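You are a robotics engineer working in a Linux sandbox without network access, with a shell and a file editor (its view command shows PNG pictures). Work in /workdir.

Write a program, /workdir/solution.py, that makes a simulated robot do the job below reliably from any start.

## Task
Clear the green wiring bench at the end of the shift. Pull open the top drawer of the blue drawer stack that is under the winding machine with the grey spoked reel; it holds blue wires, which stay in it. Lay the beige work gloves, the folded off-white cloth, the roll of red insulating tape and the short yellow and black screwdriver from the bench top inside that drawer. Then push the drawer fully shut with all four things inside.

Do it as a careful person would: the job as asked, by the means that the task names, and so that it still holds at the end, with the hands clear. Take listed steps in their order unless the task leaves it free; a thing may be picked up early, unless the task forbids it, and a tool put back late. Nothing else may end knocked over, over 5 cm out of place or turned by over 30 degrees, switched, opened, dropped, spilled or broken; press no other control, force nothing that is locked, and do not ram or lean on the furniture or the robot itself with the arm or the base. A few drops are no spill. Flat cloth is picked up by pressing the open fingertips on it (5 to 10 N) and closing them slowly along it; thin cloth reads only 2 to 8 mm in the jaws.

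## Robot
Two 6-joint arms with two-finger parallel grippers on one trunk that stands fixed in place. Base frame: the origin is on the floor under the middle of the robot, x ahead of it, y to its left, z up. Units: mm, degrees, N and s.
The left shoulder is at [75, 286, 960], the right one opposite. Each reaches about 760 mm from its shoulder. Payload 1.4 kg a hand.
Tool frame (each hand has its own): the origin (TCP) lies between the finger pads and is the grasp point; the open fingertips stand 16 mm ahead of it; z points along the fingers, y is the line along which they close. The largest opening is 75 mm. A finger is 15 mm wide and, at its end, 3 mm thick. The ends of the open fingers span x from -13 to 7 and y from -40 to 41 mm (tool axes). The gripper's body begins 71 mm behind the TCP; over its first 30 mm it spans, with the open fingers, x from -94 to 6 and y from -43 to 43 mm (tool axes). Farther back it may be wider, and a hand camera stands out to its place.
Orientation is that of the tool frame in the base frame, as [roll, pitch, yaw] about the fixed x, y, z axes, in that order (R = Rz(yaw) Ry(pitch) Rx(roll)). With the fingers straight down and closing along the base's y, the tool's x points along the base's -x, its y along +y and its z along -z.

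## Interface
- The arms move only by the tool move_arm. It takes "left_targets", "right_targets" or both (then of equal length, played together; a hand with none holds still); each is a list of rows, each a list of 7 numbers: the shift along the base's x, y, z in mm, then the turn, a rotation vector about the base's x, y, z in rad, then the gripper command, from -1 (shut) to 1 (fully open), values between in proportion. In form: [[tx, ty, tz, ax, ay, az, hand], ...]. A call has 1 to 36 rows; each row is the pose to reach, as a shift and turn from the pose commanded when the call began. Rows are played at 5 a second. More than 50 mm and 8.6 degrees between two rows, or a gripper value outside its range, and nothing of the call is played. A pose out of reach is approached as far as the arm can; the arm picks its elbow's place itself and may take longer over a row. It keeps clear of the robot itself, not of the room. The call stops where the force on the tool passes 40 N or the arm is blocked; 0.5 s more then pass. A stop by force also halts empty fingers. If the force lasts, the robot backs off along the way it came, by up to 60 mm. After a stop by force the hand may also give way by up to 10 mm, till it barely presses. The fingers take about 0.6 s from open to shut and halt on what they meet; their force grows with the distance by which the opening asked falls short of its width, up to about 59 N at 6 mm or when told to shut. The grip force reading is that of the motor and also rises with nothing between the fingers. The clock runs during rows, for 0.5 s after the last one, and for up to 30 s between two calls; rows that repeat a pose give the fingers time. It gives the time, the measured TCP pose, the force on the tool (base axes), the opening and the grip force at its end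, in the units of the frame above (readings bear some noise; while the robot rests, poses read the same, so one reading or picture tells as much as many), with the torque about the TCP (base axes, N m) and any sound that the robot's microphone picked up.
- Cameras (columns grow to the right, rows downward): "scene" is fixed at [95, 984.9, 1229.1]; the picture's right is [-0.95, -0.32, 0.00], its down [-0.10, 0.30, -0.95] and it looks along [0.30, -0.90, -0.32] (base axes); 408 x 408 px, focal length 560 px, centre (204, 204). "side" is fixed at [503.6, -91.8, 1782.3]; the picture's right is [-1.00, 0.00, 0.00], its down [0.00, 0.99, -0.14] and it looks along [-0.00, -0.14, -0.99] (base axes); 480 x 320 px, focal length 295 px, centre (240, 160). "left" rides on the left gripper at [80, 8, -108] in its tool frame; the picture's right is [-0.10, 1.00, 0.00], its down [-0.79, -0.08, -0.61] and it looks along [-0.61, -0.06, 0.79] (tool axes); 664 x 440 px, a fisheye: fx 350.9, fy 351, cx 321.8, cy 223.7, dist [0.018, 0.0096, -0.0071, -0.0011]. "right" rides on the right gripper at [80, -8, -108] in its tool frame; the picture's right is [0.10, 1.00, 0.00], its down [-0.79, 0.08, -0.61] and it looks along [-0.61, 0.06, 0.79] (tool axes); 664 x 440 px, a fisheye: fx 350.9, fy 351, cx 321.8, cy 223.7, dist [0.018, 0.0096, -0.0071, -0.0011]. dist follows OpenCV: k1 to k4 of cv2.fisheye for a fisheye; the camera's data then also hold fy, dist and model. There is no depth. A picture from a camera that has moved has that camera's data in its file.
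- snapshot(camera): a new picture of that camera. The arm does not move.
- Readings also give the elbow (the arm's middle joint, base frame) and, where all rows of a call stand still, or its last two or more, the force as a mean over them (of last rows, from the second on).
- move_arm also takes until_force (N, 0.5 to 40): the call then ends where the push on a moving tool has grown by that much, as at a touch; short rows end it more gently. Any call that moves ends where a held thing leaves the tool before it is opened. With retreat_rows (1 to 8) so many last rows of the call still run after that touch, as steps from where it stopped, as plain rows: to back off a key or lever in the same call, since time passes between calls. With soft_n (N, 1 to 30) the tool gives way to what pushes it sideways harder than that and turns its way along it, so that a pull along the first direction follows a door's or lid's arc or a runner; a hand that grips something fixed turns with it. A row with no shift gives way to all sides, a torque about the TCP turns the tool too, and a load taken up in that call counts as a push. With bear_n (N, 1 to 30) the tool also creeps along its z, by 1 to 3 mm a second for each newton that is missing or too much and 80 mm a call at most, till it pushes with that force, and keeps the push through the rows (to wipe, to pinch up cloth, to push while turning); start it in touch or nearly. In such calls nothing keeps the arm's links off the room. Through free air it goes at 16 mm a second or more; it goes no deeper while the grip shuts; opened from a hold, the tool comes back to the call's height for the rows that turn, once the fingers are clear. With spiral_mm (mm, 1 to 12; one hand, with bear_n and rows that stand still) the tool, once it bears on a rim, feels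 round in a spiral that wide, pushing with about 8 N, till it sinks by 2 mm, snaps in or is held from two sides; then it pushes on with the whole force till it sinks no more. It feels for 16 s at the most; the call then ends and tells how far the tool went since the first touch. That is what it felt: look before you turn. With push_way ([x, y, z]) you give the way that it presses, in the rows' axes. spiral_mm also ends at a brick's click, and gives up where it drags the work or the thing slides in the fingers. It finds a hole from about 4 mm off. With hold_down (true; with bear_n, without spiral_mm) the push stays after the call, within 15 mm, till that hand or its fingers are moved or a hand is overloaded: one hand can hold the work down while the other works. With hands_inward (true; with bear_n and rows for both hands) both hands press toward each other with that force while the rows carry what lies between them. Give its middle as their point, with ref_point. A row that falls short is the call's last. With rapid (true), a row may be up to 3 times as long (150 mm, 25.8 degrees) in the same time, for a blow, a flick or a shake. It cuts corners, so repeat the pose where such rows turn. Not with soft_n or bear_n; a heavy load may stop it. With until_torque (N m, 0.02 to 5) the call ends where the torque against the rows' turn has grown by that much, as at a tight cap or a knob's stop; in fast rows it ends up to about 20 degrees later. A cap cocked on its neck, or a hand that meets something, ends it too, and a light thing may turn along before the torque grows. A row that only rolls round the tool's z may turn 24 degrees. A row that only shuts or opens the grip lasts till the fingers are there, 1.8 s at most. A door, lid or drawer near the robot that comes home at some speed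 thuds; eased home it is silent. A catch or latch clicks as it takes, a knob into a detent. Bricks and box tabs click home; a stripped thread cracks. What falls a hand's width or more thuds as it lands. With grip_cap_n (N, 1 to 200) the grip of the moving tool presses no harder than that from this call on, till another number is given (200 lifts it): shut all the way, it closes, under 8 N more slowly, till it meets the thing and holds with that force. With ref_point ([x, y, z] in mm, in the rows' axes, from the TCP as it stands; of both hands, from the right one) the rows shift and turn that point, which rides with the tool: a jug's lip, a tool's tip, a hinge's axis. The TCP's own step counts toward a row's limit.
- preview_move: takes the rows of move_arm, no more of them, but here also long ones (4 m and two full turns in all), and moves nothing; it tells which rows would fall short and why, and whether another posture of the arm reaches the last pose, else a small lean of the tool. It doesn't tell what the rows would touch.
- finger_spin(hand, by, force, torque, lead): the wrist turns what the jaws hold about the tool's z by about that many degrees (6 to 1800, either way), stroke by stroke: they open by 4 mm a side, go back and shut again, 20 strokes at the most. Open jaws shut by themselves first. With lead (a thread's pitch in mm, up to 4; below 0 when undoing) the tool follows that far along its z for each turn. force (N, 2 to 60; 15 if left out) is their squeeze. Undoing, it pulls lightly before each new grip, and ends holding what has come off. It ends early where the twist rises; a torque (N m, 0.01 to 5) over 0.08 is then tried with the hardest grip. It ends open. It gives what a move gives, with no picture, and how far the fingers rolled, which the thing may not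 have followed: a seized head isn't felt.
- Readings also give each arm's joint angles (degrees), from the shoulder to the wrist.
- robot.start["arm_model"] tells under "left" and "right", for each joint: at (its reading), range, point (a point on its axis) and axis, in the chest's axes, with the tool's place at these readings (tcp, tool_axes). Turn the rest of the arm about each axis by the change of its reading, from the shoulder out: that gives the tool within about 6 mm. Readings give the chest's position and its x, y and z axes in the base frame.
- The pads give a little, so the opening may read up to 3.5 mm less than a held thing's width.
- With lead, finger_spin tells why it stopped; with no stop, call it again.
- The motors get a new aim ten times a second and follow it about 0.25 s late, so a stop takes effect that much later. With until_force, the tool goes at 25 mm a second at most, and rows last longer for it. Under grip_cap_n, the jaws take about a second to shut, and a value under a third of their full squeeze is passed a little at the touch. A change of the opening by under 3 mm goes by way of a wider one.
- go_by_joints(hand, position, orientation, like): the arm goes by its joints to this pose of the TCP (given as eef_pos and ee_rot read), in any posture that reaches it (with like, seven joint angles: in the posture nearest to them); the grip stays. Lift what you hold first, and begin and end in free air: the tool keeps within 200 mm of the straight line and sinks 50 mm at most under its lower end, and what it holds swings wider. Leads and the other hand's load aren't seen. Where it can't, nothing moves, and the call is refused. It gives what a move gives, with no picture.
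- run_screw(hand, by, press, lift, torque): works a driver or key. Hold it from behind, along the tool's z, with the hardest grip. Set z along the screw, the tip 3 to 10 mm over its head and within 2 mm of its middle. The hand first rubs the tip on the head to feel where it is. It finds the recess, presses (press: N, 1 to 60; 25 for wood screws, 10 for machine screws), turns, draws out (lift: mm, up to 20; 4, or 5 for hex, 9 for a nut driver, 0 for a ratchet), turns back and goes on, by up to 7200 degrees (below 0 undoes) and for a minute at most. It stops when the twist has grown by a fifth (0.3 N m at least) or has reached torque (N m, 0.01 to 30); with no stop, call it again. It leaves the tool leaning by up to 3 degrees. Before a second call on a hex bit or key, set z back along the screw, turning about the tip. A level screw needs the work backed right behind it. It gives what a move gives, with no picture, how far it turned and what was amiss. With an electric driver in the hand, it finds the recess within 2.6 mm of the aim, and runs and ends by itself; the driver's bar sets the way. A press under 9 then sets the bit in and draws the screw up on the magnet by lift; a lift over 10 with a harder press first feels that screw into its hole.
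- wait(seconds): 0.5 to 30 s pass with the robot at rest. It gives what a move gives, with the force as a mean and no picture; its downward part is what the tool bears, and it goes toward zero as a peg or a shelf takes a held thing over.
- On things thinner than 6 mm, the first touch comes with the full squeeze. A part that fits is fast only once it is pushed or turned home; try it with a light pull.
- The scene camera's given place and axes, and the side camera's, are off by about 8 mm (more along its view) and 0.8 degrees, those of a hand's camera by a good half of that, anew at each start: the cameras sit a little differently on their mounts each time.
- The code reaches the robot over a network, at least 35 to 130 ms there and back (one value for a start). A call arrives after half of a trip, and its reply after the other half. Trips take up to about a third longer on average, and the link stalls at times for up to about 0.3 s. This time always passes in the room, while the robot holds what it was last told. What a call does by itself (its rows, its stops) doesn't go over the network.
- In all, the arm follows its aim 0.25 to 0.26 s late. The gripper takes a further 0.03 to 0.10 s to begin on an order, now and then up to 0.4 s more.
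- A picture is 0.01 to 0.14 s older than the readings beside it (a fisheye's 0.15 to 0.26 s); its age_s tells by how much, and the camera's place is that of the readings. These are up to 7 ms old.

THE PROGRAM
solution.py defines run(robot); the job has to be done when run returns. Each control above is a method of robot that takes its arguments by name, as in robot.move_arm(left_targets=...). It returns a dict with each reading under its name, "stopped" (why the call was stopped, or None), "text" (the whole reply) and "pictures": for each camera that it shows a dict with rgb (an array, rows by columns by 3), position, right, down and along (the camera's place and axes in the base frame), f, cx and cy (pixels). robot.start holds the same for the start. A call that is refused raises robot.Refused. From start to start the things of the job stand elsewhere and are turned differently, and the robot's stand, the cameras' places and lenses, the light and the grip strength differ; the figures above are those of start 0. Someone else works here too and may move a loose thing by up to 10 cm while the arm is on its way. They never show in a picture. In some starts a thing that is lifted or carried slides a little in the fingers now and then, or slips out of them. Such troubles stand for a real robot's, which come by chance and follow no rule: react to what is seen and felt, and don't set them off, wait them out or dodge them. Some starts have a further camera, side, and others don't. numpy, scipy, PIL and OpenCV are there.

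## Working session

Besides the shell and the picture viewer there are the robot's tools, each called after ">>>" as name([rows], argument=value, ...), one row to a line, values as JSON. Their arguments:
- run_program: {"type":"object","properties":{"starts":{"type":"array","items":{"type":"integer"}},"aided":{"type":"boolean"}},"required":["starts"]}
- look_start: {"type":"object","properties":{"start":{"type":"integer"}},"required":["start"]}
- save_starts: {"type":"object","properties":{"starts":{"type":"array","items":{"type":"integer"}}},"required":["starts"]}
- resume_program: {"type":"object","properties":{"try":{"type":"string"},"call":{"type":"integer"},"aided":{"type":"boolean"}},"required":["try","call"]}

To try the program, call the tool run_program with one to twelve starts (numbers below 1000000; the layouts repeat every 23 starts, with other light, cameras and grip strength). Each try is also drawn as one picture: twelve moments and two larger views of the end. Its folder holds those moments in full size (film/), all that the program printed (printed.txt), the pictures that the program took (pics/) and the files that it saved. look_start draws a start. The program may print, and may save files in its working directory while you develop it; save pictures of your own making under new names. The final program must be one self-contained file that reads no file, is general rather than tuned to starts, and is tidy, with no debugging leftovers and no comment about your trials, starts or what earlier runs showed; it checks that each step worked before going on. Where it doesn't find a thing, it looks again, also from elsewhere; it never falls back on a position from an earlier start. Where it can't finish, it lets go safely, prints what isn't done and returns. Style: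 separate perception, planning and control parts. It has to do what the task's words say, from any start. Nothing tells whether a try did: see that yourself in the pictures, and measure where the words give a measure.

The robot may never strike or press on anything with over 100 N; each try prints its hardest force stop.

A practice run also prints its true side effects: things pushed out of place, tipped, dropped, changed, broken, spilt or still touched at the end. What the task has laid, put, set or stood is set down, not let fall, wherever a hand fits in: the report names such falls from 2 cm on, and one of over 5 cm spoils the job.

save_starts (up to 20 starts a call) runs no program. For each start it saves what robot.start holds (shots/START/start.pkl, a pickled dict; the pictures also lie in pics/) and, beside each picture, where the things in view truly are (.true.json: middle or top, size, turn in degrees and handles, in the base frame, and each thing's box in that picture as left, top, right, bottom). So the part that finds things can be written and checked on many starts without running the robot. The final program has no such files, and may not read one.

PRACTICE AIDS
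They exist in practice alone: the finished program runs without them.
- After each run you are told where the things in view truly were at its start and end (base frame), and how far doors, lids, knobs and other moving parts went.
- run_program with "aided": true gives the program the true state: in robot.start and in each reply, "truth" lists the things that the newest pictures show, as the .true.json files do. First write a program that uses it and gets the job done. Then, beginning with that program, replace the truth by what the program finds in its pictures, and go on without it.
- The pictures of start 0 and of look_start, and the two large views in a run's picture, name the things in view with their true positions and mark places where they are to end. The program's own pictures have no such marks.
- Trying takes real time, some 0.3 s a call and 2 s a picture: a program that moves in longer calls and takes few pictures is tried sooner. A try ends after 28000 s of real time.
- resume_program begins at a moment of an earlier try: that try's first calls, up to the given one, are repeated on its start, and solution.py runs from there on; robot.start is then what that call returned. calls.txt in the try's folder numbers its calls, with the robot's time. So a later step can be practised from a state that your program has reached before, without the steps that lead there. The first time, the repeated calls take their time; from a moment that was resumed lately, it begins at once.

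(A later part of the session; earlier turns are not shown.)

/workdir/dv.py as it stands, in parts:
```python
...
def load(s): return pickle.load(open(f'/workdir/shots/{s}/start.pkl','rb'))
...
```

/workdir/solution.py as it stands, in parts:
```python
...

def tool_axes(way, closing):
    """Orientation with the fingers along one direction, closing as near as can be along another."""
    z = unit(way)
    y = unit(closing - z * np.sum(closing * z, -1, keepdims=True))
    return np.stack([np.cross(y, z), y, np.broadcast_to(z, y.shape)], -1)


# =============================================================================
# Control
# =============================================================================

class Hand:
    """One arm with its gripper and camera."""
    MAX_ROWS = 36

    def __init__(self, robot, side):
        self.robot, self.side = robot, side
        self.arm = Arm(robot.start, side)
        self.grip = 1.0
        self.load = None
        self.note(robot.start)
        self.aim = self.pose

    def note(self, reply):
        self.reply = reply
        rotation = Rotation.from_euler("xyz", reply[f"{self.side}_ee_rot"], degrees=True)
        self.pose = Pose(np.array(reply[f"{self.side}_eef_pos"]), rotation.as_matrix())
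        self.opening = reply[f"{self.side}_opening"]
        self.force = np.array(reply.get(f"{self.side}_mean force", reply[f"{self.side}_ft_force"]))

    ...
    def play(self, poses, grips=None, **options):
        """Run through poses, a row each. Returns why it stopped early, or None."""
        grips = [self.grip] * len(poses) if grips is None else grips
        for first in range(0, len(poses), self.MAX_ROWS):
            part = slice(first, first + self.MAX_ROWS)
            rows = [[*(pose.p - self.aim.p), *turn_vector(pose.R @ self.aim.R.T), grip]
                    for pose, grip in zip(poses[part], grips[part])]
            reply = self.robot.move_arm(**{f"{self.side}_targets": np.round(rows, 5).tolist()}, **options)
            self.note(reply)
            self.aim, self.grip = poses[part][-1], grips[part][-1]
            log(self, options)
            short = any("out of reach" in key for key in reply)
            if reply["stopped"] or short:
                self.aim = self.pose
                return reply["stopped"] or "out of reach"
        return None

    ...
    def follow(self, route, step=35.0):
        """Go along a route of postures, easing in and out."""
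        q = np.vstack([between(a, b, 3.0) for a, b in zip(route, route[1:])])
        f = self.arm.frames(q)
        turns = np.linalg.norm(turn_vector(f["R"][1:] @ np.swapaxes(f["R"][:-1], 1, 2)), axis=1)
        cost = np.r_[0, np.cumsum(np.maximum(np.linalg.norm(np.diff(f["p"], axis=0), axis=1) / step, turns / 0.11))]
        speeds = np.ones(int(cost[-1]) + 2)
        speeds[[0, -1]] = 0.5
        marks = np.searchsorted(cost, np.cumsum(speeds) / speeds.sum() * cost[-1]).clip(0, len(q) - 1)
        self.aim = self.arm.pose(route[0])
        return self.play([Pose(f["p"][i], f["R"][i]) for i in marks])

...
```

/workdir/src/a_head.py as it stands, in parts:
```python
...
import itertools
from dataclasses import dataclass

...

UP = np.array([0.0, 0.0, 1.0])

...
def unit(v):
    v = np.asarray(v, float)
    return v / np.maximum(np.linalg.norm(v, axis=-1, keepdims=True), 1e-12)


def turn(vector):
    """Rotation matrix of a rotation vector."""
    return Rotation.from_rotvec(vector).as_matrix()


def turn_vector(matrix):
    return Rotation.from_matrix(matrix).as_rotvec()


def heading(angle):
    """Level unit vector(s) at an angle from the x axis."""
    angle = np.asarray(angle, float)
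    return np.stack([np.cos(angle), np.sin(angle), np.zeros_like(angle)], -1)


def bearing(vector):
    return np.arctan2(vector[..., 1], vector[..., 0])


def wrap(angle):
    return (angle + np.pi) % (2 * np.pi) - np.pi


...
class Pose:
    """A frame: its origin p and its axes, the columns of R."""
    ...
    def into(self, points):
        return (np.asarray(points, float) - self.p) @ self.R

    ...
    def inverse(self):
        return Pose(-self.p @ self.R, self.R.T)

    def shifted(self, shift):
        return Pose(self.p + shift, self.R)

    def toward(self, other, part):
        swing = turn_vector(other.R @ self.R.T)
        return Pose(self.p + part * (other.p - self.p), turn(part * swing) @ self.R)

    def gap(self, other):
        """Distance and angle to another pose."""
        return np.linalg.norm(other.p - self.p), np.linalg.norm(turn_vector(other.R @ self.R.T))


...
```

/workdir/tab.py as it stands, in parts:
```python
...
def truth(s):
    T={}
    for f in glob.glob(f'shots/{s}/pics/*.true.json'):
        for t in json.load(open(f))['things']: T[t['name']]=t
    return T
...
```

View /workdir/v/a.png

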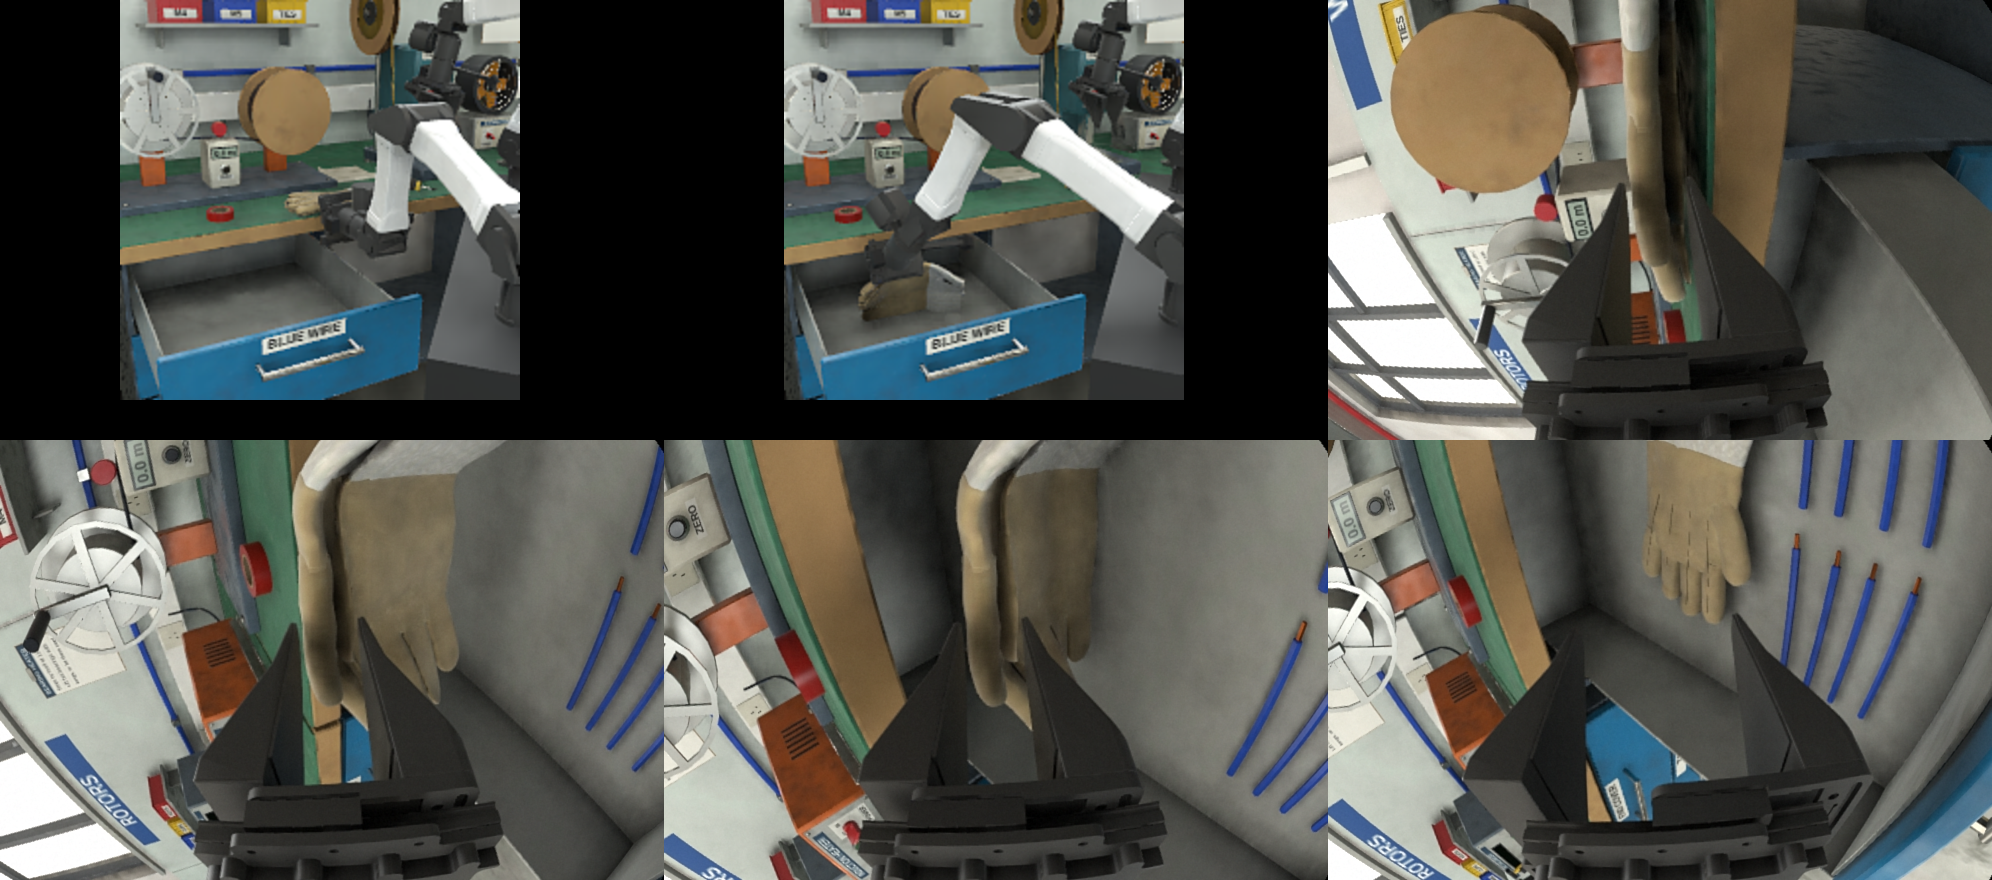

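```bash
cd /workdir; cp -r src src_old1
cat > src/c_plan.py <<'E'
# =============================================================================
# Planning: the arms and the room
# =============================================================================

class Arm:
    """Closed-form kinematics of one arm in the bench frame, for many postures at once.

    A posture holds: the heading of the arm's plane, the slope of the upper arm,
    the bends of elbow and wrist, the wrist's swing out of the plane, the roll.
    """

    def __init__(self, start, side, base):
        model = start["arm_model"][side]
        chest = base @ Pose(np.array(start["chest position"]), np.array(start["chest axes"]).T)
        moving = [i for i, axis in enumerate(model["axis"]) if np.any(axis)]
        points = chest.out(np.array(model["point"])[moving])
        axes = unit(np.array(model["axis"])[moving] @ chest.R.T)
        tool = chest @ Pose(np.array(model["tcp"]), np.array(model["tool_axes"]).T)
        centre = points[5] + axes[5] * ((points[4] - points[5]) @ axes[5])
        self.ahead = bearing(base.R[:, 0])
        self.foot = np.array([*points[0][:2], points[1][2]])
        self.offset = np.linalg.norm(points[1] - self.foot)
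        self.links = np.linalg.norm(np.diff([*points[1:4], centre], axis=0), axis=1)
        self.centre = tool.into(centre)
        now = self.posture(tool)
        frames = self.frames(now)
        own_axes = [UP, -frames["across"], frames["across"], frames["across"], frames["swing"], tool.R[:, 2]]
        signs = np.sign(np.sum(axes * own_axes, axis=1))
        play = np.array(model["range"])[moving] - np.array(model["at"])[moving, None]
        self.limits = np.sort(now[:, None] + np.radians(play) * signs[:, None], axis=1)

    def frames(self, q):
        """Joint points and tool pose of postures q."""
        q = np.asarray(q, float)
        out = heading(q[..., 0] + self.ahead)
        across = np.cross(UP, out)
        slopes = q[..., 1:2] - np.cumsum(np.concatenate([0 * q[..., :1], q[..., 2:4]], -1), -1)
        ways = np.cos(slopes)[..., None] * out[..., None, :] + np.sin(slopes)[..., None] * UP
        shoulder = self.foot + self.offset * out
        chain = shoulder[..., None, :] + np.cumsum(ways * self.links[:, None], -2)
        swing = np.cross(ways[..., 2, :], across)
        z = np.cos(q[..., 4:5]) * ways[..., 2, :] + np.sin(q[..., 4:5]) * across
        x = -np.cos(q[..., 5:]) * swing - np.sin(q[..., 5:]) * np.cross(z, swing)
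        R = np.stack([x, np.cross(z, x), z], -1)
        return dict(shoulder=shoulder, elbow=chain[..., 0, :], wrist=chain[..., 1, :], centre=chain[..., 2, :],
                    across=across, swing=swing, p=chain[..., 2, :] - R @ self.centre, R=R)

    def pose(self, q):
        frames = self.frames(q)
        return Pose(frames["p"], frames["R"])

    def postures(self, p, R):
        """Postures for tool poses, and the spare reach (below 0: too far)."""
        centre = p + R @ self.centre - self.foot
        out = heading(bearing(centre))
        across = np.cross(UP, out)
        x, z = np.broadcast_to(R[..., 0], centre.shape), np.broadcast_to(R[..., 2], centre.shape)
        sideways = np.clip(np.sum(z * across, -1), -1, 1)
        way = unit(z - sideways[..., None] * across)
        wrist = centre - self.links[2] * way - self.offset * out
        r, h = np.sum(wrist * out, -1), wrist[..., 2]
        upper, fore = self.links[:2]
        bend = np.arccos(np.clip((r * r + h * h - upper ** 2 - fore ** 2) / (2 * upper * fore), -1, 1))
        slope = np.arctan2(h, r) + np.arctan2(fore * np.sin(bend), upper + fore * np.cos(bend))
        pitch = wrap(slope - bend - np.arctan2(way[..., 2], np.sum(way * out, -1)))
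        swing = np.cross(way, across)
        roll = np.arctan2(-np.sum(x * np.cross(z, swing), -1), -np.sum(x * swing, -1))
        q = np.stack([wrap(bearing(centre) - self.ahead), slope, bend, pitch, np.arcsin(sideways), roll], -1)
        return q, upper + fore - np.hypot(r, h)

    def posture(self, pose):
        return self.postures(pose.p, pose.R)[0]

    def joint_room(self, q):
        """The least angle to a joint's end; the straight elbow does not count as one."""
        room = np.minimum(q - self.limits[:, 0], self.limits[:, 1] - q)
        room[..., 2] = self.limits[2, 1] - q[..., 2]
        return room.min(-1)

    def distance(self, points):
        """Level distance from the arm's first axis."""
        return np.linalg.norm((points - self.foot)[..., :2], axis=-1)

    def balls(self, q, opening=FULL_OPENING, load=NO_LOAD):
        """Balls (x, y, z, radius) that cover the arm, what hangs in the hand, and the hand."""
        f = self.frames(q)
        rise = np.cross(unit(f["wrist"] - f["elbow"]), f["across"])
        parts = [(f["shoulder"] + k * (f["elbow"] - f["shoulder"]), 48) for k in (0.5, 0.75, 1)]
        parts += [(f["elbow"] + k * (f["wrist"] - f["elbow"]) + 45 * (1 - k) ** 0.5 * rise, 42)
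                  for k in (0.15, 0.4, 0.6, 0.8, 1)]
        parts += [(f["centre"], 42), (f["centre"] + 40 * f["swing"], 38)]
        parts += [(f["p"] + ball[:3], ball[3]) for ball in load]
        parts += [(f["p"] + f["R"] @ ball[:3], ball[3]) for ball in hand_balls(opening)]
        return np.stack([np.concatenate([c, np.full_like(c[..., :1], r)], -1) for c, r in parts], -2)


def hand_balls(opening):
    """Balls in the tool frame that cover gripper and camera; the six of the fingers' ends come last."""
    body = [(x, y, -84, 14) for x in (-82, -44, -6) for y in (-31, 0, 31)]
    body += [(-44, 0, -120, 38), (88, 0, -116, 22), (50, 0, -118, 12), (15, 0, -120, 12)]
    finger = [(-70, 12, -68, 11), (-40, 14, -60, 14), (-8, 14, -60, 14), (-22, 9, -38, 12),
              (-4, 9, -32, 10), (-4, 5, -10, 8), (-2, 2, 12, 4)]
    return np.array(body + [(x, side * (opening / 2 + y), z, r) for x, y, z, r in finger for side in (-1, 1)], float)


def signed_distance(beyond):
    return np.linalg.norm(np.maximum(beyond, 0), axis=-1) + np.minimum(beyond.max(-1), 0)


def box_distance(points, box):
    return signed_distance(np.maximum(np.array(box[0::2]) - points, points - np.array(box[1::2])))


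def reel_distance(points, reel):
    x, z, radius, back, front = reel
    return signed_distance(np.stack([np.hypot(points[..., 0] - x, points[..., 2] - z) - radius,
                                     np.maximum(back - points[..., 1], points[..., 1] - front)], -1))


@dataclass
class Room:
    """What an arm has to keep clear of."""
    base: Pose                  # the robot's base frame
    drawn: float                # how far the drawer is out; may be one value for each posture
    things: list                # boxes round the loose things
    other_arm: np.ndarray       # balls

    def gaps(self, balls):
        """For each ball, the gap to the nearest obstacle."""
        points = balls[..., :3]
        in_drawer = points - np.asarray(self.drawn)[..., None, None] * OUT
        in_base = self.base.into(points)
        gaps = [box_distance(points, box) for box in FURNITURE + MACHINES + self.things]
        gaps += [reel_distance(points, reel) for reel in REELS]
        gaps += [box_distance(in_drawer, box) for box in DRAWER]
        gaps += [box_distance(in_base, box) for box in TRUNK]
        gaps += [np.linalg.norm(points - ball[:3], axis=-1) - ball[3] for ball in self.other_arm]
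        return np.min(gaps, 0) - balls[..., 3]

    def clearance(self, arm, q, opening, load=NO_LOAD, tips_back=np.zeros(3)):
        """For each posture, the least gap to the room and from the hand to its own upper arm.

        Fingers that are meant to touch are judged as if they stood tips_back away.
        """
        balls = arm.balls(q, opening, load)
        balls[..., -6:, :3] += tips_back
        upper, hand = balls[..., :3, None, :], balls[..., None, 10:, :]
        own = np.linalg.norm(upper[..., :3] - hand[..., :3], axis=-1) - upper[..., 3] - hand[..., 3]
        gaps = self.gaps(balls)
        gaps[..., -6:] *= 2             # the fingertips' place is known best
        gaps[..., :10] -= 5             # that of the arm's links least
        return np.minimum(gaps.min(-1), own.min((-1, -2)) + 15)


def travel(a, b):
    return np.linalg.norm((b - a) * JOINT_WEIGHTS, axis=-1)


def between(a, b, step=15.0):
    return np.linspace(a, b, int(travel(a, b) / step) + 2)


def find_route(room, arm, start, goal, opening, load, margin=35.0):
    """Postures that lead from start to goal through free air, or None."""
    ends = np.array([start, goal])
    end_gaps = room.clearance(arm, ends, opening, load)

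    def free(q):
        near_ends = end_gaps - 3 + 0.1 * travel(q[:, None], ends)
        return room.clearance(arm, q, opening, load) >= np.minimum(margin, near_ends.min(1))

    def linked(a, b):
        return free(between(a, b)).all()

    if linked(start, goal):
        return [start, goal]
    rng = np.random.default_rng(0)
    for spread in (50, 100, 200, 320):
        nodes = start + rng.random((240, 1)) * (goal - start)
        nodes = nodes + rng.normal(size=nodes.shape) * spread / JOINT_WEIGHTS * [1, 1, 1, 0.6, 0.25, 0.3]
        nodes = nodes[(arm.joint_room(nodes) > 0.1) & (nodes[:, 2] > 0.35)]
        nodes = nodes[free(nodes)]
        nodes = nodes[np.argsort(travel(start, nodes) + travel(nodes, goal))][:40]
        firsts, lasts = [], []
        for node in nodes:
            from_start, to_goal = linked(start, node), linked(node, goal)
            if from_start and to_goal:
                return [start, node, goal]
            firsts += [node] * int(from_start)
            lasts += [node] * int(to_goal)
        pairs = sorted(itertools.product(firsts, lasts),
                       key=lambda n: travel(start, n[0]) + travel(*n) + travel(n[1], goal))
        for first, last in pairs[:40]:
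            if linked(first, last):
                return [start, first, last, goal]
    return None


E
cat > src/a2_model.py <<'E'
# =============================================================================
# The work place and the robot (boxes are x, x, y, y, z, z)
# =============================================================================

TOP = 800.0                 # height of the bench top
EDGE = -20.0                # y of its front edge
HANDLE = 699.0              # height of the drawer's handle
FLOOR = 605.0               # height of the drawer's floor
INSIDE = (-200, 200, -460, -55)     # of the shut drawer
PULL = 380.0                # how far the drawer is drawn; its runners end at 400

FURNITURE = [(-1600, 1200, -750, EDGE, 762, TOP),   # bench top
             (-235, 800, -700, -35, 0, 762),        # drawer stacks
             (-95, 95, -35, 8, 0, 545)]             # handles of the lower drawers
DRAWER = [(-230, 230, -55, -35, 595, 760), (-92, 92, -35, 7, 690, 708),         # front, handle
          (-220, -200, -460, -35, 595, 737), (200, 220, -460, -35, 595, 737),   # sides
          (-220, 220, -460, -35, 595, FLOOR)]
MACHINES = [(-345, 222, -440, -200, TOP, 820),      # winder: plate
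            (-90, 0, -355, -255, 820, 965),         # winder: counter
            (95, 165, -280, -185, 1040, 1110),      # winder: crank
            (-785, -575, -440, -140, TOP, 840),     # crimper: plate
            (-745, -615, -440, -320, 840, 1140),    # crimper: column
            (-745, -615, -440, -165, 940, 1140),    # crimper: head
            (-665, -595, -540, -270, 1120, 1400),   # crimper: reel
            (310, 620, -480, -130, TOP, 930)]       # heater on the next bench
REELS = [(-228, 1000, 112, -385, -245), (125, 1000, 108, -385, -265)]   # x, z, radius, y, y

TRUNK = [(-130, 130, -440, 440, 815, 880), (-70, 70, -70, 70, 0, 815),  # in the base frame
         (-95, -35, -30, 30, 880, 2000)]
FULL_OPENING = 75.0
TIP = np.array([-3.0, 0.0, 16.0])       # the middle of the fingers' ends, in the tool frame
NO_LOAD = np.zeros((0, 4))
JOINT_WEIGHTS = np.array([500.0, 450.0, 400.0, 260.0, 200.0, 140.0])    # mm of travel for a radian


E
python - <<'E'
import re
s=open('/workdir/src/a_head.py').read()
s=s.replace("UP = np.array([0.0, 0.0, 1.0])","ALONG, OUT, UP = np.eye(3)")
s=s.replace("from dataclasses import dataclass","from dataclasses import dataclass, replace")
s+='''def tool_axes(way, closing):
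    """Orientation with the fingers along one direction, closing as near as can be along another."""
    z = unit(way)
    y = unit(closing - z * np.sum(closing * z, -1, keepdims=True))
    return np.stack([np.cross(y, z), y, np.broadcast_to(z, y.shape)], -1)


def leaning(azimuth, tilt, roll=0.0):
    """Orientations with the fingers tilted from straight down toward an azimuth.

    With no roll they close along a level line, and the camera is on the lower side.
    """
    azimuth, tilt, roll = np.broadcast_arrays(azimuth, tilt, roll)
    way = heading(azimuth) * np.sin(tilt)[..., None] - UP * np.cos(tilt)[..., None]
    level = heading(azimuth + np.pi / 2)
    return tool_axes(way, level * np.cos(roll)[..., None] + np.cross(way, level) * np.sin(roll)[..., None])


def grid(*ranges):
    """All combinations of some values, as one flat array for each."""
    return [values.ravel().astype(float) for values in np.meshgrid(*ranges, indexing="ij")]


def degrees(first, last, step):
    return np.radians(np.arange(first, last + step / 2, step))


'''
open('/workdir/src/a_head.py','w').write(s)
E
grep -n "wire" runs/009_start0/rec.pkl | head -2; python - <<'E'
import pickle
R=pickle.load(open('/workdir/runs/009_start0/rec.pkl','rb'))
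for t in R[11]['truth']: print(t)
print(R[11]['read'])
print({k:v for k,v in R[11]['pic'].items() if k!='rgb'})
E
```

```text
{'name': 'blue wire drawer', 'centre': [509.0, 113.0, 641.0], 'handles': [[358.0, 264.0, 699.0]], 'moves': 'slides', 'axis': [-0.71, 0.71, 0.0], 'now': 365.1, 'shut_open': [0.0, 400.0]}
{'name': 'work gloves', 'centre': [585.0, 47.0, 618.0], 'size': [270.0, 161.0, 26.0], 'yaw': 38.0, 'tilt': 0, 'foot_top_z': [605.0, 631.0]}
{'name': 'blue wire drawer', 'top': [541.0, 81.0, 605.0], 'size': [410.0, 390.0], 'yaw': -135.0}
{'name': 'wiping cloth', 'centre': [530.0, -503.0, 803.0], 'corners': [[531.0, -409.0, 802.0], [439.0, -501.0, 801.0], [530.0, -595.0, 801.0], [621.0, -502.0, 801.0]], 'top_z': 817.0, 'own_corners': [[530.0, -595.0, 801.0], [535.0, -592.0, 803.0], [531.0, -589.0, 804.0], [526.0, -590.0, 806.0]], 'lies_open': 0.27}
{'name': 'insulating tape', 'centre': [770.0, -24.0, 809.0], 'size': [62.0, 62.0, 19.0], 'yaw': 68.0, 'tilt': 0, 'foot_top_z': [800.0, 819.0]}
{'name': 'stubby screwdriver', 'centre': [305.0, -414.0, 816.0], 'size': [95.0, 36.0, 33.0], 'yaw': 176.0, 'tilt': 0, 'foot_top_z': [800.0, 833.0], 'handles': [[331.0, -415.0, 816.0]]}
{'name': 'motor wire', 'centre': [539.0, 200.0, 608.0], 'size': [137.0, 7.0, 6.0], 'yaw': -136.0, 'tilt': 0, 'foot_top_z': [605.0, 611.0]}
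{'name': 'motor wire', 'centre': [559.0, 176.0, 608.0], 'size': [137.0, 7.0, 6.0], 'yaw': -133.0, 'tilt': 0, 'foot_top_z': [605.0, 611.0]}
{'name': 'motor wire', 'centre': [519.0, 220.0, 608.0], 'size': [137.0, 7.0, 6.0], 'yaw': -137.0, 'tilt': 0, 'foot_top_z': [605.0, 611.0]}
{'name': 'motor wire', 'centre': [425.0, 86.0, 608.0], 'size': [137.0, 7.0, 6.0], 'yaw': -138.0, 'tilt': 0, 'foot_top_z': [605.0, 611.0]}
{'name': 'motor wire', 'centre': [447.0, 65.0, 608.0], 'size': [137.0, 7.0, 6.0], 'yaw': -137.0, 'tilt': 0, 'foot_top_z': [605.0, 611.0]}
{'name': 'motor wire', 'centre': [403.0, 107.0, 608.0], 'size': [137.0, 7.0, 6.0], 'yaw': -135.0, 'tilt': 0, 'foot_top_z': [605.0, 611.0]}
{'name': 'motor wire', 'centre': [494.0, 241.0, 608.0], 'size': [137.0, 7.0, 6.0], 'yaw': -137.0, 'tilt': 0, 'foot_top_z': [605.0, 611.0]}
{'name': 'motor wire', 'centre': [383.0, 128.0, 608.0], 'size': [137.0, 7.0, 6.0], 'yaw': -134.0, 'tilt': 0, 'foot_top_z': [605.0, 611.0]}
{'name': 'terminal crimper power switch', 'centre': [316.0, -599.0, 1030.0], 'handles': [[312.0, -595.0, 1030.0]], 'moves': 'turns', 'axis': [0.71, -0.71, 0.0], 'pivot': [325.0, -608.0, 1030.0], 'now': 0.0, 'shut_open': [0.0, 90.0]}
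{'name': 'terminal crimper crimp button', 'centre': [270.0, -652.0, 1035.0], 'handles': [[266.0, -648.0, 1035.0]], 'moves': 'slides', 'axis': [0.71, -0.71, 0.0], 'now': -0.0, 'shut_open': [0.0, 4.0]}
{'stopped': None, 'clock': 59.9, 'left_eef_pos': [489.9, 149.1, 776.8], 'left_ee_rot': [-131.5, 0.6, -135.2], 'left_ft_force': [4.3, -1.5, -3.4], 'left_moment': [0.05, -0.05, 0.04], 'left_opening': 66.0, 'left_grasp_force': 0.1, 'left_joint angles': [5.0, 41.2, 0.0, 121.2, -23.4, 61.4, 60.4], 'left_elbow': [253.0, 283.0, 1159.1], 'right_eef_pos': [248.8, -368.6, 993.1], 'right_ee_rot': [-179.7, 9.5, 159.9], 'right_ft_force': [-0.4, -0.8, -1.3], 'right_moment': [0.01, -0.01, -0.03], 'right_opening': 75.0, 'right_grasp_force': 0.0, 'right_joint angles': [-19.7, -14.6, 0.0, 113.4, 71.7, 90.4, 0.4], 'right_elbow': [16.1, -283.9, 1215.2], "left joints allow a turn about the tool's z of": [180.0, -50.0], 'chest position': [0.1, 0.2, 960.0], 'chest axes': [[1.0, 0.0, 0.0], [0.0, 1.0, 0.0], [0.0, 0.0, 1.0]], 'stops so far': '1, the hardest at 40 N'}
{'position': array([371.1, 152.5, 841.2]), 'right': array([-0.3892,  0.5447, -0.7428]), 'down': array([0.2686, 0.8385, 0.4742]), 'along': array([ 0.8811, -0.0149, -0.4727]), 'f': 350.9, 'cx': 321.8, 'cy': 223.7, 'fy': 351.0, 'dist': array([ 0.018 ,  0.0096, -0.0071, -0.0011]), 'model': 'fisheye', 'age_s': 0.243}grep: runs/009_start0/rec.pkl: binary file matches
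```

```bash
cd /workdir
cat > src/c2_moves.py <<'E'
# =============================================================================
# Planning: the moves of the job
# =============================================================================

@dataclass
class Plan:
    """Key poses of the tool for one move."""
    poses: list
    cost: float


def shortfall(value, wanted):
    return np.maximum(1 - value / wanted, 0) ** 2


def cheapest(room, arm, points, axes, cost, opening, tips_back, load=NO_LOAD, least_gap=8.0):
    """The best of many candidates that the arm can do, or None.

    points and axes hold a list of key poses; each has a value for every candidate.
    """
    p = np.stack([np.broadcast_to(point, (len(cost), 3)) for point in points], 1)
    R = np.stack([np.broadcast_to(one, (len(cost), 3, 3)) for one in axes], 1)
    q, spare = arm.postures(p, R)
    spare, joints = spare.min(1), arm.joint_room(q).min(1)
    cost = cost + 4 * shortfall(joints, 0.35) + 3 * shortfall(spare, 25)
    order = np.array([i for i in np.argsort(cost) if joints[i] > 0.05 and spare[i] > 1], int)
    best = None
    for first in range(0, len(order), 60):
        some = order[first:first + 60]
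        if best and cost[some[0]] > best.cost:
            break
        gaps = room.clearance(arm, q[some], opening, load, tips_back).min(1)
        total = np.where(gaps >= least_gap, cost[some] + 8 * shortfall(gaps, 35), np.inf)
        if total.min() < (best.cost if best else np.inf):
            i = some[np.argmin(total)]
            best = Plan([Pose(*pose) for pose in zip(p[i], R[i])], total.min())
    return best


def sideways(swing, tilt, flip):
    """Orientations that point into the bench and close across a bar that runs along it."""
    way = np.stack([np.sin(swing), -np.cos(swing) * np.cos(tilt), -np.cos(swing) * np.sin(tilt)], -1)
    return tool_axes(way, flip[:, None] * np.cross(way, ALONG))


def tips_over(point, axes, height):
    """TCP positions that put the fingers' ends over a point, their lowest corner at a height."""
    corner = 10 * np.abs(axes[..., 2, 0])
    return point * [1, 1, 0] + (height + corner)[..., None] * UP - axes @ TIP


def plan_drawer(room, arm, drawn):
    """Key poses at the handle: before it, on it from shut to drawn out, and before it again."""
    x, swing, tilt, more, flip = grid((-35, 0, 35), degrees(-45, 45, 15), degrees(10, 45, 7),
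                                      degrees(0, 30, 10), (-1, 1))
    parts = np.array([0, 0, 0.25, 0.5, 0.75, 1, 1])
    axes = [sideways(swing, tilt + part * more, flip) for part in parts]
    points = [x[:, None] * ALONG + part * drawn * OUT + HANDLE * UP for part in parts]
    points[0] = points[0] - 55 * axes[0][..., 2]
    points[-1] = points[-1] - 45 * axes[-1][..., 2]
    cost = 1.5 * swing ** 2 + (x / 70) ** 2 + 3 * (tilt - 0.4) ** 2 + more ** 2
    return cheapest(replace(room, drawn=parts * drawn), arm, points, axes, cost, 56, 25 * OUT)


def plan_gloves(room, arm, gloves, grip):
    """Key poses that take the gloves by their overhang at grip and lay them at the drawer's back.

    They are: before the gloves, on them, lifted, carried along, carried out,
    hanging on the floor, laid down, drawn back from under them, and clear.
    """
    swing, tilt, flip = grid(degrees(-30, 30, 10), degrees(2, 8, 3), (-1, 1))
    level = sideways(swing, tilt, flip)
    askew = wrap(2 * bearing(gloves.axis)) / 2
    straight, steep = (sideways(swing - askew, slope + 0 * tilt, flip) for slope in np.radians([5, 42]))
    on = np.array([grip, EDGE + 18, TOP + 13])
    x = 40 + (on - gloves.middle) @ heading(askew)
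    points = [on - 45 * level[..., 2], on, (grip, -10, 925), (x, -10, 925), (x, 95, 870),
              (x, 50, 750), (x, 80, 653), (x, 110, 650), (x, 185, 780)]
    axes = [level] * 3 + [straight] + [steep] * 5
    return cheapest(room, arm, points, axes, 3 * swing ** 2 + 20 * (tilt - 0.09) ** 2, 62, 14 * (OUT + 0 * UP))


def plan_grasp(room, arm, thing, across=None):
    """Key poses over and round a small thing; the fingers close along across, if that is given."""
    azimuths = degrees(0, 350, 10) if across is None else bearing(across) + np.array([-0.5, 0.5]) * np.pi
    azimuth, tilt = grid(azimuths, degrees(-35, 35, 5))
    axes = leaning(azimuth, tilt)
    on = tips_over(thing.middle + 7 * axes[..., 2], axes, TOP + 3)
    return cheapest(room, arm, [on + 90 * UP, on], [axes] * 2, 3 * tilt ** 2, FULL_OPENING, 10 * UP)


def plan_pinch(room, arm, cloth):
    """Key poses over and on an edge of the cloth, with the outer finger a little lower, and lifted."""
    side, along, tilt, flip = grid(range(4), (-25, -12, 0, 12, 25), degrees(-30, 30, 7.5), (-1, 1))
    first, second = cloth.outline[side.astype(int)], cloth.outline[side.astype(int) - 1]
    edge = unit(second - first)
    outward = np.cross(UP, edge)
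    outward *= np.sign(np.sum(outward * (first - cloth.middle), 1))[:, None]
    way = edge * np.sin(tilt)[:, None] - UP * np.cos(tilt)[:, None] - 0.09 * outward
    axes = tool_axes(way, flip[:, None] * outward)
    on = tips_over((first + second) / 2 + along[:, None] * edge - 11 * outward, axes, TOP + 3)
    cost = 4 * tilt ** 2 + (along / 35) ** 2 + 1.5 * (1 - outward[:, 1])
    return cheapest(room, arm, [on + 80 * UP, on], [axes] * 2, cost, FULL_OPENING, 10 * UP)


def plan_drag(room, arm, spots, penalties, height, shifts):
    """Key poses that press the shut fingers on one of some spots and draw it by one of some shifts."""
    spot, shift, aside, tilt, roll = grid(range(len(spots)), range(len(shifts)), degrees(-20, 20, 10),
                                          degrees(15, 60, 5), np.radians([-105, -90, -75, 0, 75, 90, 105]))
    spot, shift = spot.astype(int), shift.astype(int)
    axes = leaning(bearing(spots[spot] - arm.foot) + aside, tilt, roll)
    on = tips_over(spots[spot], axes, height)
    end = on + shifts[shift]
    cost = 3 * tilt ** 2 + penalties[spot] + np.linalg.norm(shifts[shift], axis=1) / 60
    points = [on + 45 * UP - 45 * axes[..., 2], on + 25 * UP, on, end, end + 60 * UP]
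    return cheapest(room, arm, points, [axes] * 5, cost, 0, 10 * UP, least_gap=4)


def crowding(spots, radius, boxes):
    """How much a disc at each spot would lie on some boxes."""
    flat = [(*box[:4], -1e3, 3e3) for box in boxes]
    return sum((np.clip(1 - box_distance(spots, box) / radius, 0, 1.5) for box in flat), np.zeros(len(spots)))


def plan_set_down(room, arm, grip, rest, radius, taken):
    """Key poses over and on a free spot of the drawer for a thing that was gripped at the pose grip.

    rest is how high the TCP stands when the thing lies on the floor.
    """
    x, y, spin = grid(np.arange(-135, 136, 15), np.arange(40, room.drawn - 110, 20), degrees(0, 345, 15))
    on = np.stack([x, y, rest + 0 * x], -1)
    axes = turn(spin[:, None] * UP) @ grip.R
    cost = 3 * crowding(on, radius, taken) + arm.distance(on) / 500
    return cheapest(room, arm, [on + (TOP + 70 - rest) * UP, on], [axes] * 2, cost, FULL_OPENING, 10 * UP)


def plan_spread(room, arm, grip, hang, height, wires):
    """Key poses that lay a hanging cloth flat: high, its end on the ground, half way, and down."""
    x, y, spin, way, lean = grid(np.arange(-100, 101, 20), np.arange(30, room.drawn - 140, 20),
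                                 degrees(0, 345, 15), (-1, 1), degrees(0, 30, 15))
    middle = np.stack([x, y, height + 0 * x], -1)
    axes = turn(spin[:, None] * UP) @ grip.R
    forward = unit(axes[..., 1] * [1, 1, 0]) * way[:, None]
    axes = turn(np.cross(UP, forward) * lean[:, None]) @ axes
    end = middle - forward * hang / 2
    points = [end + (TOP + 20 + hang - height) * UP, end + hang * UP,
              end + 0.6 * hang * (forward + UP), end + 0.9 * hang * forward + 25 * UP]
    cost = 2 * crowding(middle, 70, wires) + (lean - 0.26) ** 2 + arm.distance(middle) / 500
    return cheapest(room, arm, points, [axes] * 4, cost, 45, 10 * UP, np.array([[0, 0, 0, 5.0]]))


def plan_passage(room, arm, start, goal, point, opening, load):
    """A pose at a point that lies well on the way between two postures."""
    azimuth, tilt, roll = grid(degrees(0, 330, 30), degrees(0, 45, 15), degrees(0, 345, 15))
    axes = leaning(azimuth, tilt, roll)
    q = arm.postures(point, axes)[0]
    return cheapest(room, arm, [point], [axes], (travel(start, q) + travel(q, goal)) / 60, opening, 0 * UP, load)


def plan_view(room, arm, now, point, opening):
    """A pose from which the hand's camera sees a point and what lies round it."""
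    azimuth, tilt, roll, distance = grid(degrees(0, 345, 15), degrees(0, 60, 10), degrees(-90, 90, 30),
                                         (150, 190, 230))
    axes = leaning(azimuth, tilt, roll)
    sight = axes @ unit([-0.35, 0, 1])
    points = point - sight * (distance + 130)[:, None] - axes @ [80, 0, -108]
    cost = 4 * (1 + sight[:, 2]) + travel(now, arm.postures(points, axes)[0]) / 600 + (distance / 400)
    return cheapest(room, arm, [points], [axes], cost, opening, 0 * UP, least_gap=25)


E
cat > src/d_control.py <<'E'
# =============================================================================
# Control
# =============================================================================

class Hand:
    """One arm with its gripper. Poses are in the bench frame.

    aim is where the tool is told to be, pose where it is: as read, and mended
    by what its camera last found to be amiss with the readings.
    """
    MAX_ROWS = 36

    def __init__(self, robot, side, base):
        self.robot, self.side, self.base = robot, side, base
        self.arm = Arm(robot.start, side, base)
        self.width = FULL_OPENING
        self.load = NO_LOAD
        self.error = np.zeros(6)
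        self.note(robot.start)
        self.aim = self.pose

    def note(self, reply):
        self.read = self.base @ read_tool(reply, self.side)
        self.opening = reply[f"{self.side}_opening"]

    @property
    def pose(self):
        return Pose(self.read.p + self.error[3:], turn(self.error[:3]) @ self.read.R)

    @property
    def posture(self):
        return self.arm.posture(self.read)

    def mend(self, error):
        """Take the readings to be off by a turn and a shift."""
        self.error = error
        self.aim = self.pose

    def play(self, poses, widths=None, **options):
        """Run through poses, a row each. Returns whether it got through them."""
        widths = [self.width] * len(poses) if widths is None else widths
        for first in range(0, len(poses), self.MAX_ROWS):
            part = slice(first, first + self.MAX_ROWS)
            rows = [[*(pose.p - self.aim.p) @ self.base.R, *turn_vector(pose.R @ self.aim.R.T) @ self.base.R,
                     2 * width / FULL_OPENING - 1] for pose, width in zip(poses[part], widths[part])]
            reply = self.robot.move_arm(**{f"{self.side}_targets": np.round(rows, 5).tolist()}, **options)
            self.note(reply)
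            self.aim, self.width = poses[part][-1], widths[part][-1]
            if reply["stopped"] or any("out of reach" in key for key in reply):
                self.aim = self.pose
                return False
        return True

    def along(self, goals, step=20.0, **options):
        """Go in straight lines through some poses."""
        poses = [self.aim]
        for goal in goals:
            start = poses[-1]
            distance, angle = start.gap(goal)
            count = int(max(distance / step, angle / 0.09)) + 1
            poses += [start.toward(goal, (i + 1) / count) for i in range(count)]
        return self.play(poses[1:], **options)

    def shift(self, shift, step=20.0, **options):
        return self.along([self.aim.shifted(shift)], step, **options)

    def feel(self, shift, force=5.0):
        """Move slowly until something is touched. Returns whether it was."""
        return not self.shift(shift, 4.0, until_force=force)

    def follow(self, route, step=35.0):
        """Go along a route of postures, easing in and out."""
        self.mend(np.zeros(6))
        f = self.arm.frames(np.vstack([between(a, b, 3.0) for a, b in zip(route, route[1:])]))
        turns = np.linalg.norm(turn_vector(f["R"][1:] @ np.swapaxes(f["R"][:-1], 1, 2)), axis=1)
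        shifts = np.linalg.norm(np.diff(f["p"], axis=0), axis=1)
        rows = np.r_[0, np.cumsum(np.maximum(shifts / step, turns / 0.11))]
        speeds = np.ones(int(rows[-1]) + 2)
        speeds[[0, -1]] = 0.5
        marks = np.searchsorted(rows, np.cumsum(speeds) / speeds.sum() * rows[-1]).clip(0, len(rows) - 1)
        return self.play([Pose(f["p"][i], f["R"][i]) for i in marks])

    def settle(self, goal, tolerance=1.5, tries=2):
        """Take up what the soft joints leave between the aim and the pose."""
        for _ in range(tries):
            distance, angle = self.pose.gap(goal)
            if distance < tolerance and angle < 0.02:
                break
            self.aim = self.pose
            if not self.along([goal]):
                return False
        self.aim = goal
        return True

    def set_width(self, width, rows=2, **options):
        if width != self.width or options:
            self.play([self.aim] * rows, [width] * rows, **options)

    def grip(self, force):
        """Shut the fingers with a force at the most. Returns the opening."""
        self.set_width(0, 5, grip_cap_n=force)
        return self.opening


def read_tool(reply, side):
    rotation = Rotation.from_euler("xyz", reply[f"{side}_ee_rot"], degrees=True)
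    return Pose(np.array(reply[f"{side}_eef_pos"]), rotation.as_matrix())


E
cat > src/x_dev.py <<'E'
import pickle, time
np.set_printoptions(precision=1, suppress=True, linewidth=220)
REC=[]
def T(truth,name):
    for t in truth or []:
        if name in t['name'] and 'centre' in t: return t
def true_base(truth):
    D=T(truth,'drawer'); a=unit(D['axis']); h=np.array(D['handles'][0])-a*D['now']; h[2]=0
    return Pose(h,np.array([[a[1],-a[0],0],a,UP]).T).inverse()
class Spy:
    """logs calls and records pictures"""
    def __init__(s,robot):
        s.r=robot; s.start=robot.start; s.Refused=robot.Refused; s.last=robot.start; s.base=None; s.n=0; s.quiet=False; s.tag=''
        s.truth={}; s.keep(robot.start)
    def keep(s,r):
        for t in r.get('truth') or []:
            if 'centre' in t: s.truth[t['name']]=t
    def move_arm(s,**k):
        r=s.r.move_arm(**k); s.last=r; s.n+=1; s.keep(r)
        side='left' if 'left_targets' in k else 'right'
        rows=k[side+'_targets']; opt={a:b for a,b in k.items() if 'targets' not in a}
        p=s.base@read_tool(r,side) if s.base else read_tool(r,side)
        F=np.array(r.get(side+'_mean force',r[side+'_ft_force']))
        ex=[a+':'+str(b)[:60] for a,b in r.items() if not a.startswith(('left_','right_','chest')) and a not in ('text','truth','pictures','clock','stopped','stops so far') and 'allow' not in a]
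        if not s.quiet or r['stopped'] or ex:
            print(f"  #{s.n} {r['clock']:.0f}s {side[0]} n{len(rows)} d={s.base.R@rows[-1][:3] if s.base else 0} p={p.p} F={s.base.R@F if s.base else F} o={r[side+'_opening']} g={r[side+'_grasp_force']:.0f}",*opt.values(),(r['stopped'] or '')[11:80],*ex)
        return r
    def snapshot(s,camera):
        r=s.r.snapshot(camera=camera); s.n+=1; s.keep(r)
        REC.append(dict(n=s.n,tag=s.tag,cam=camera,pic=r['pictures'][camera],truth=r.get('truth'),read={k:v for k,v in s.last.items() if k not in('pictures','truth','text')}))
        return r
    def __getattr__(s,k): return getattr(s.r,k)
def true_thing(spy,name):
    B=spy.base; t=T(spy.truth.values(),name)
    if not t: return None
    c=B.out(t['centre'])
    if name=='cloth':
        o=B.out(t['corners']); o[:,2]=c[2]; return Thing(c,unit(o[1]-o[0]),o)
    ax=B.R@heading(np.radians(t['yaw'])); sx,sy=np.array(t['size'][:2])/2; ay=np.cross(UP,ax)
    if name=='tape': ax,ay=ALONG,OUT
    o=np.array([c+i*sx*ax+j*sy*ay for i,j in ((1,1),(1,-1),(-1,-1),(-1,1))])
    if name=='screwdriver':
        h=B.out(t['handles'][0]); return Thing(h+unit(c-h)*4,unit((c-h)*[1,1,0]),o)
    return Thing(c,ax,o)
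def show(spy,name):
    t=T(spy.truth.values(),name); B=spy.base
    if name=='cloth': print('     cloth',B.out(t['centre']),t['top_z'],t['lies_open'],B.out(t['corners']).round().astype(int).tolist())
    else: print('     ',name,B.out(t['centre']),t['yaw'],t['tilt'],t['foot_top_z'])
def save(): pickle.dump(REC,open('rec.pkl','wb'))
E
```

```text
(no output)
```

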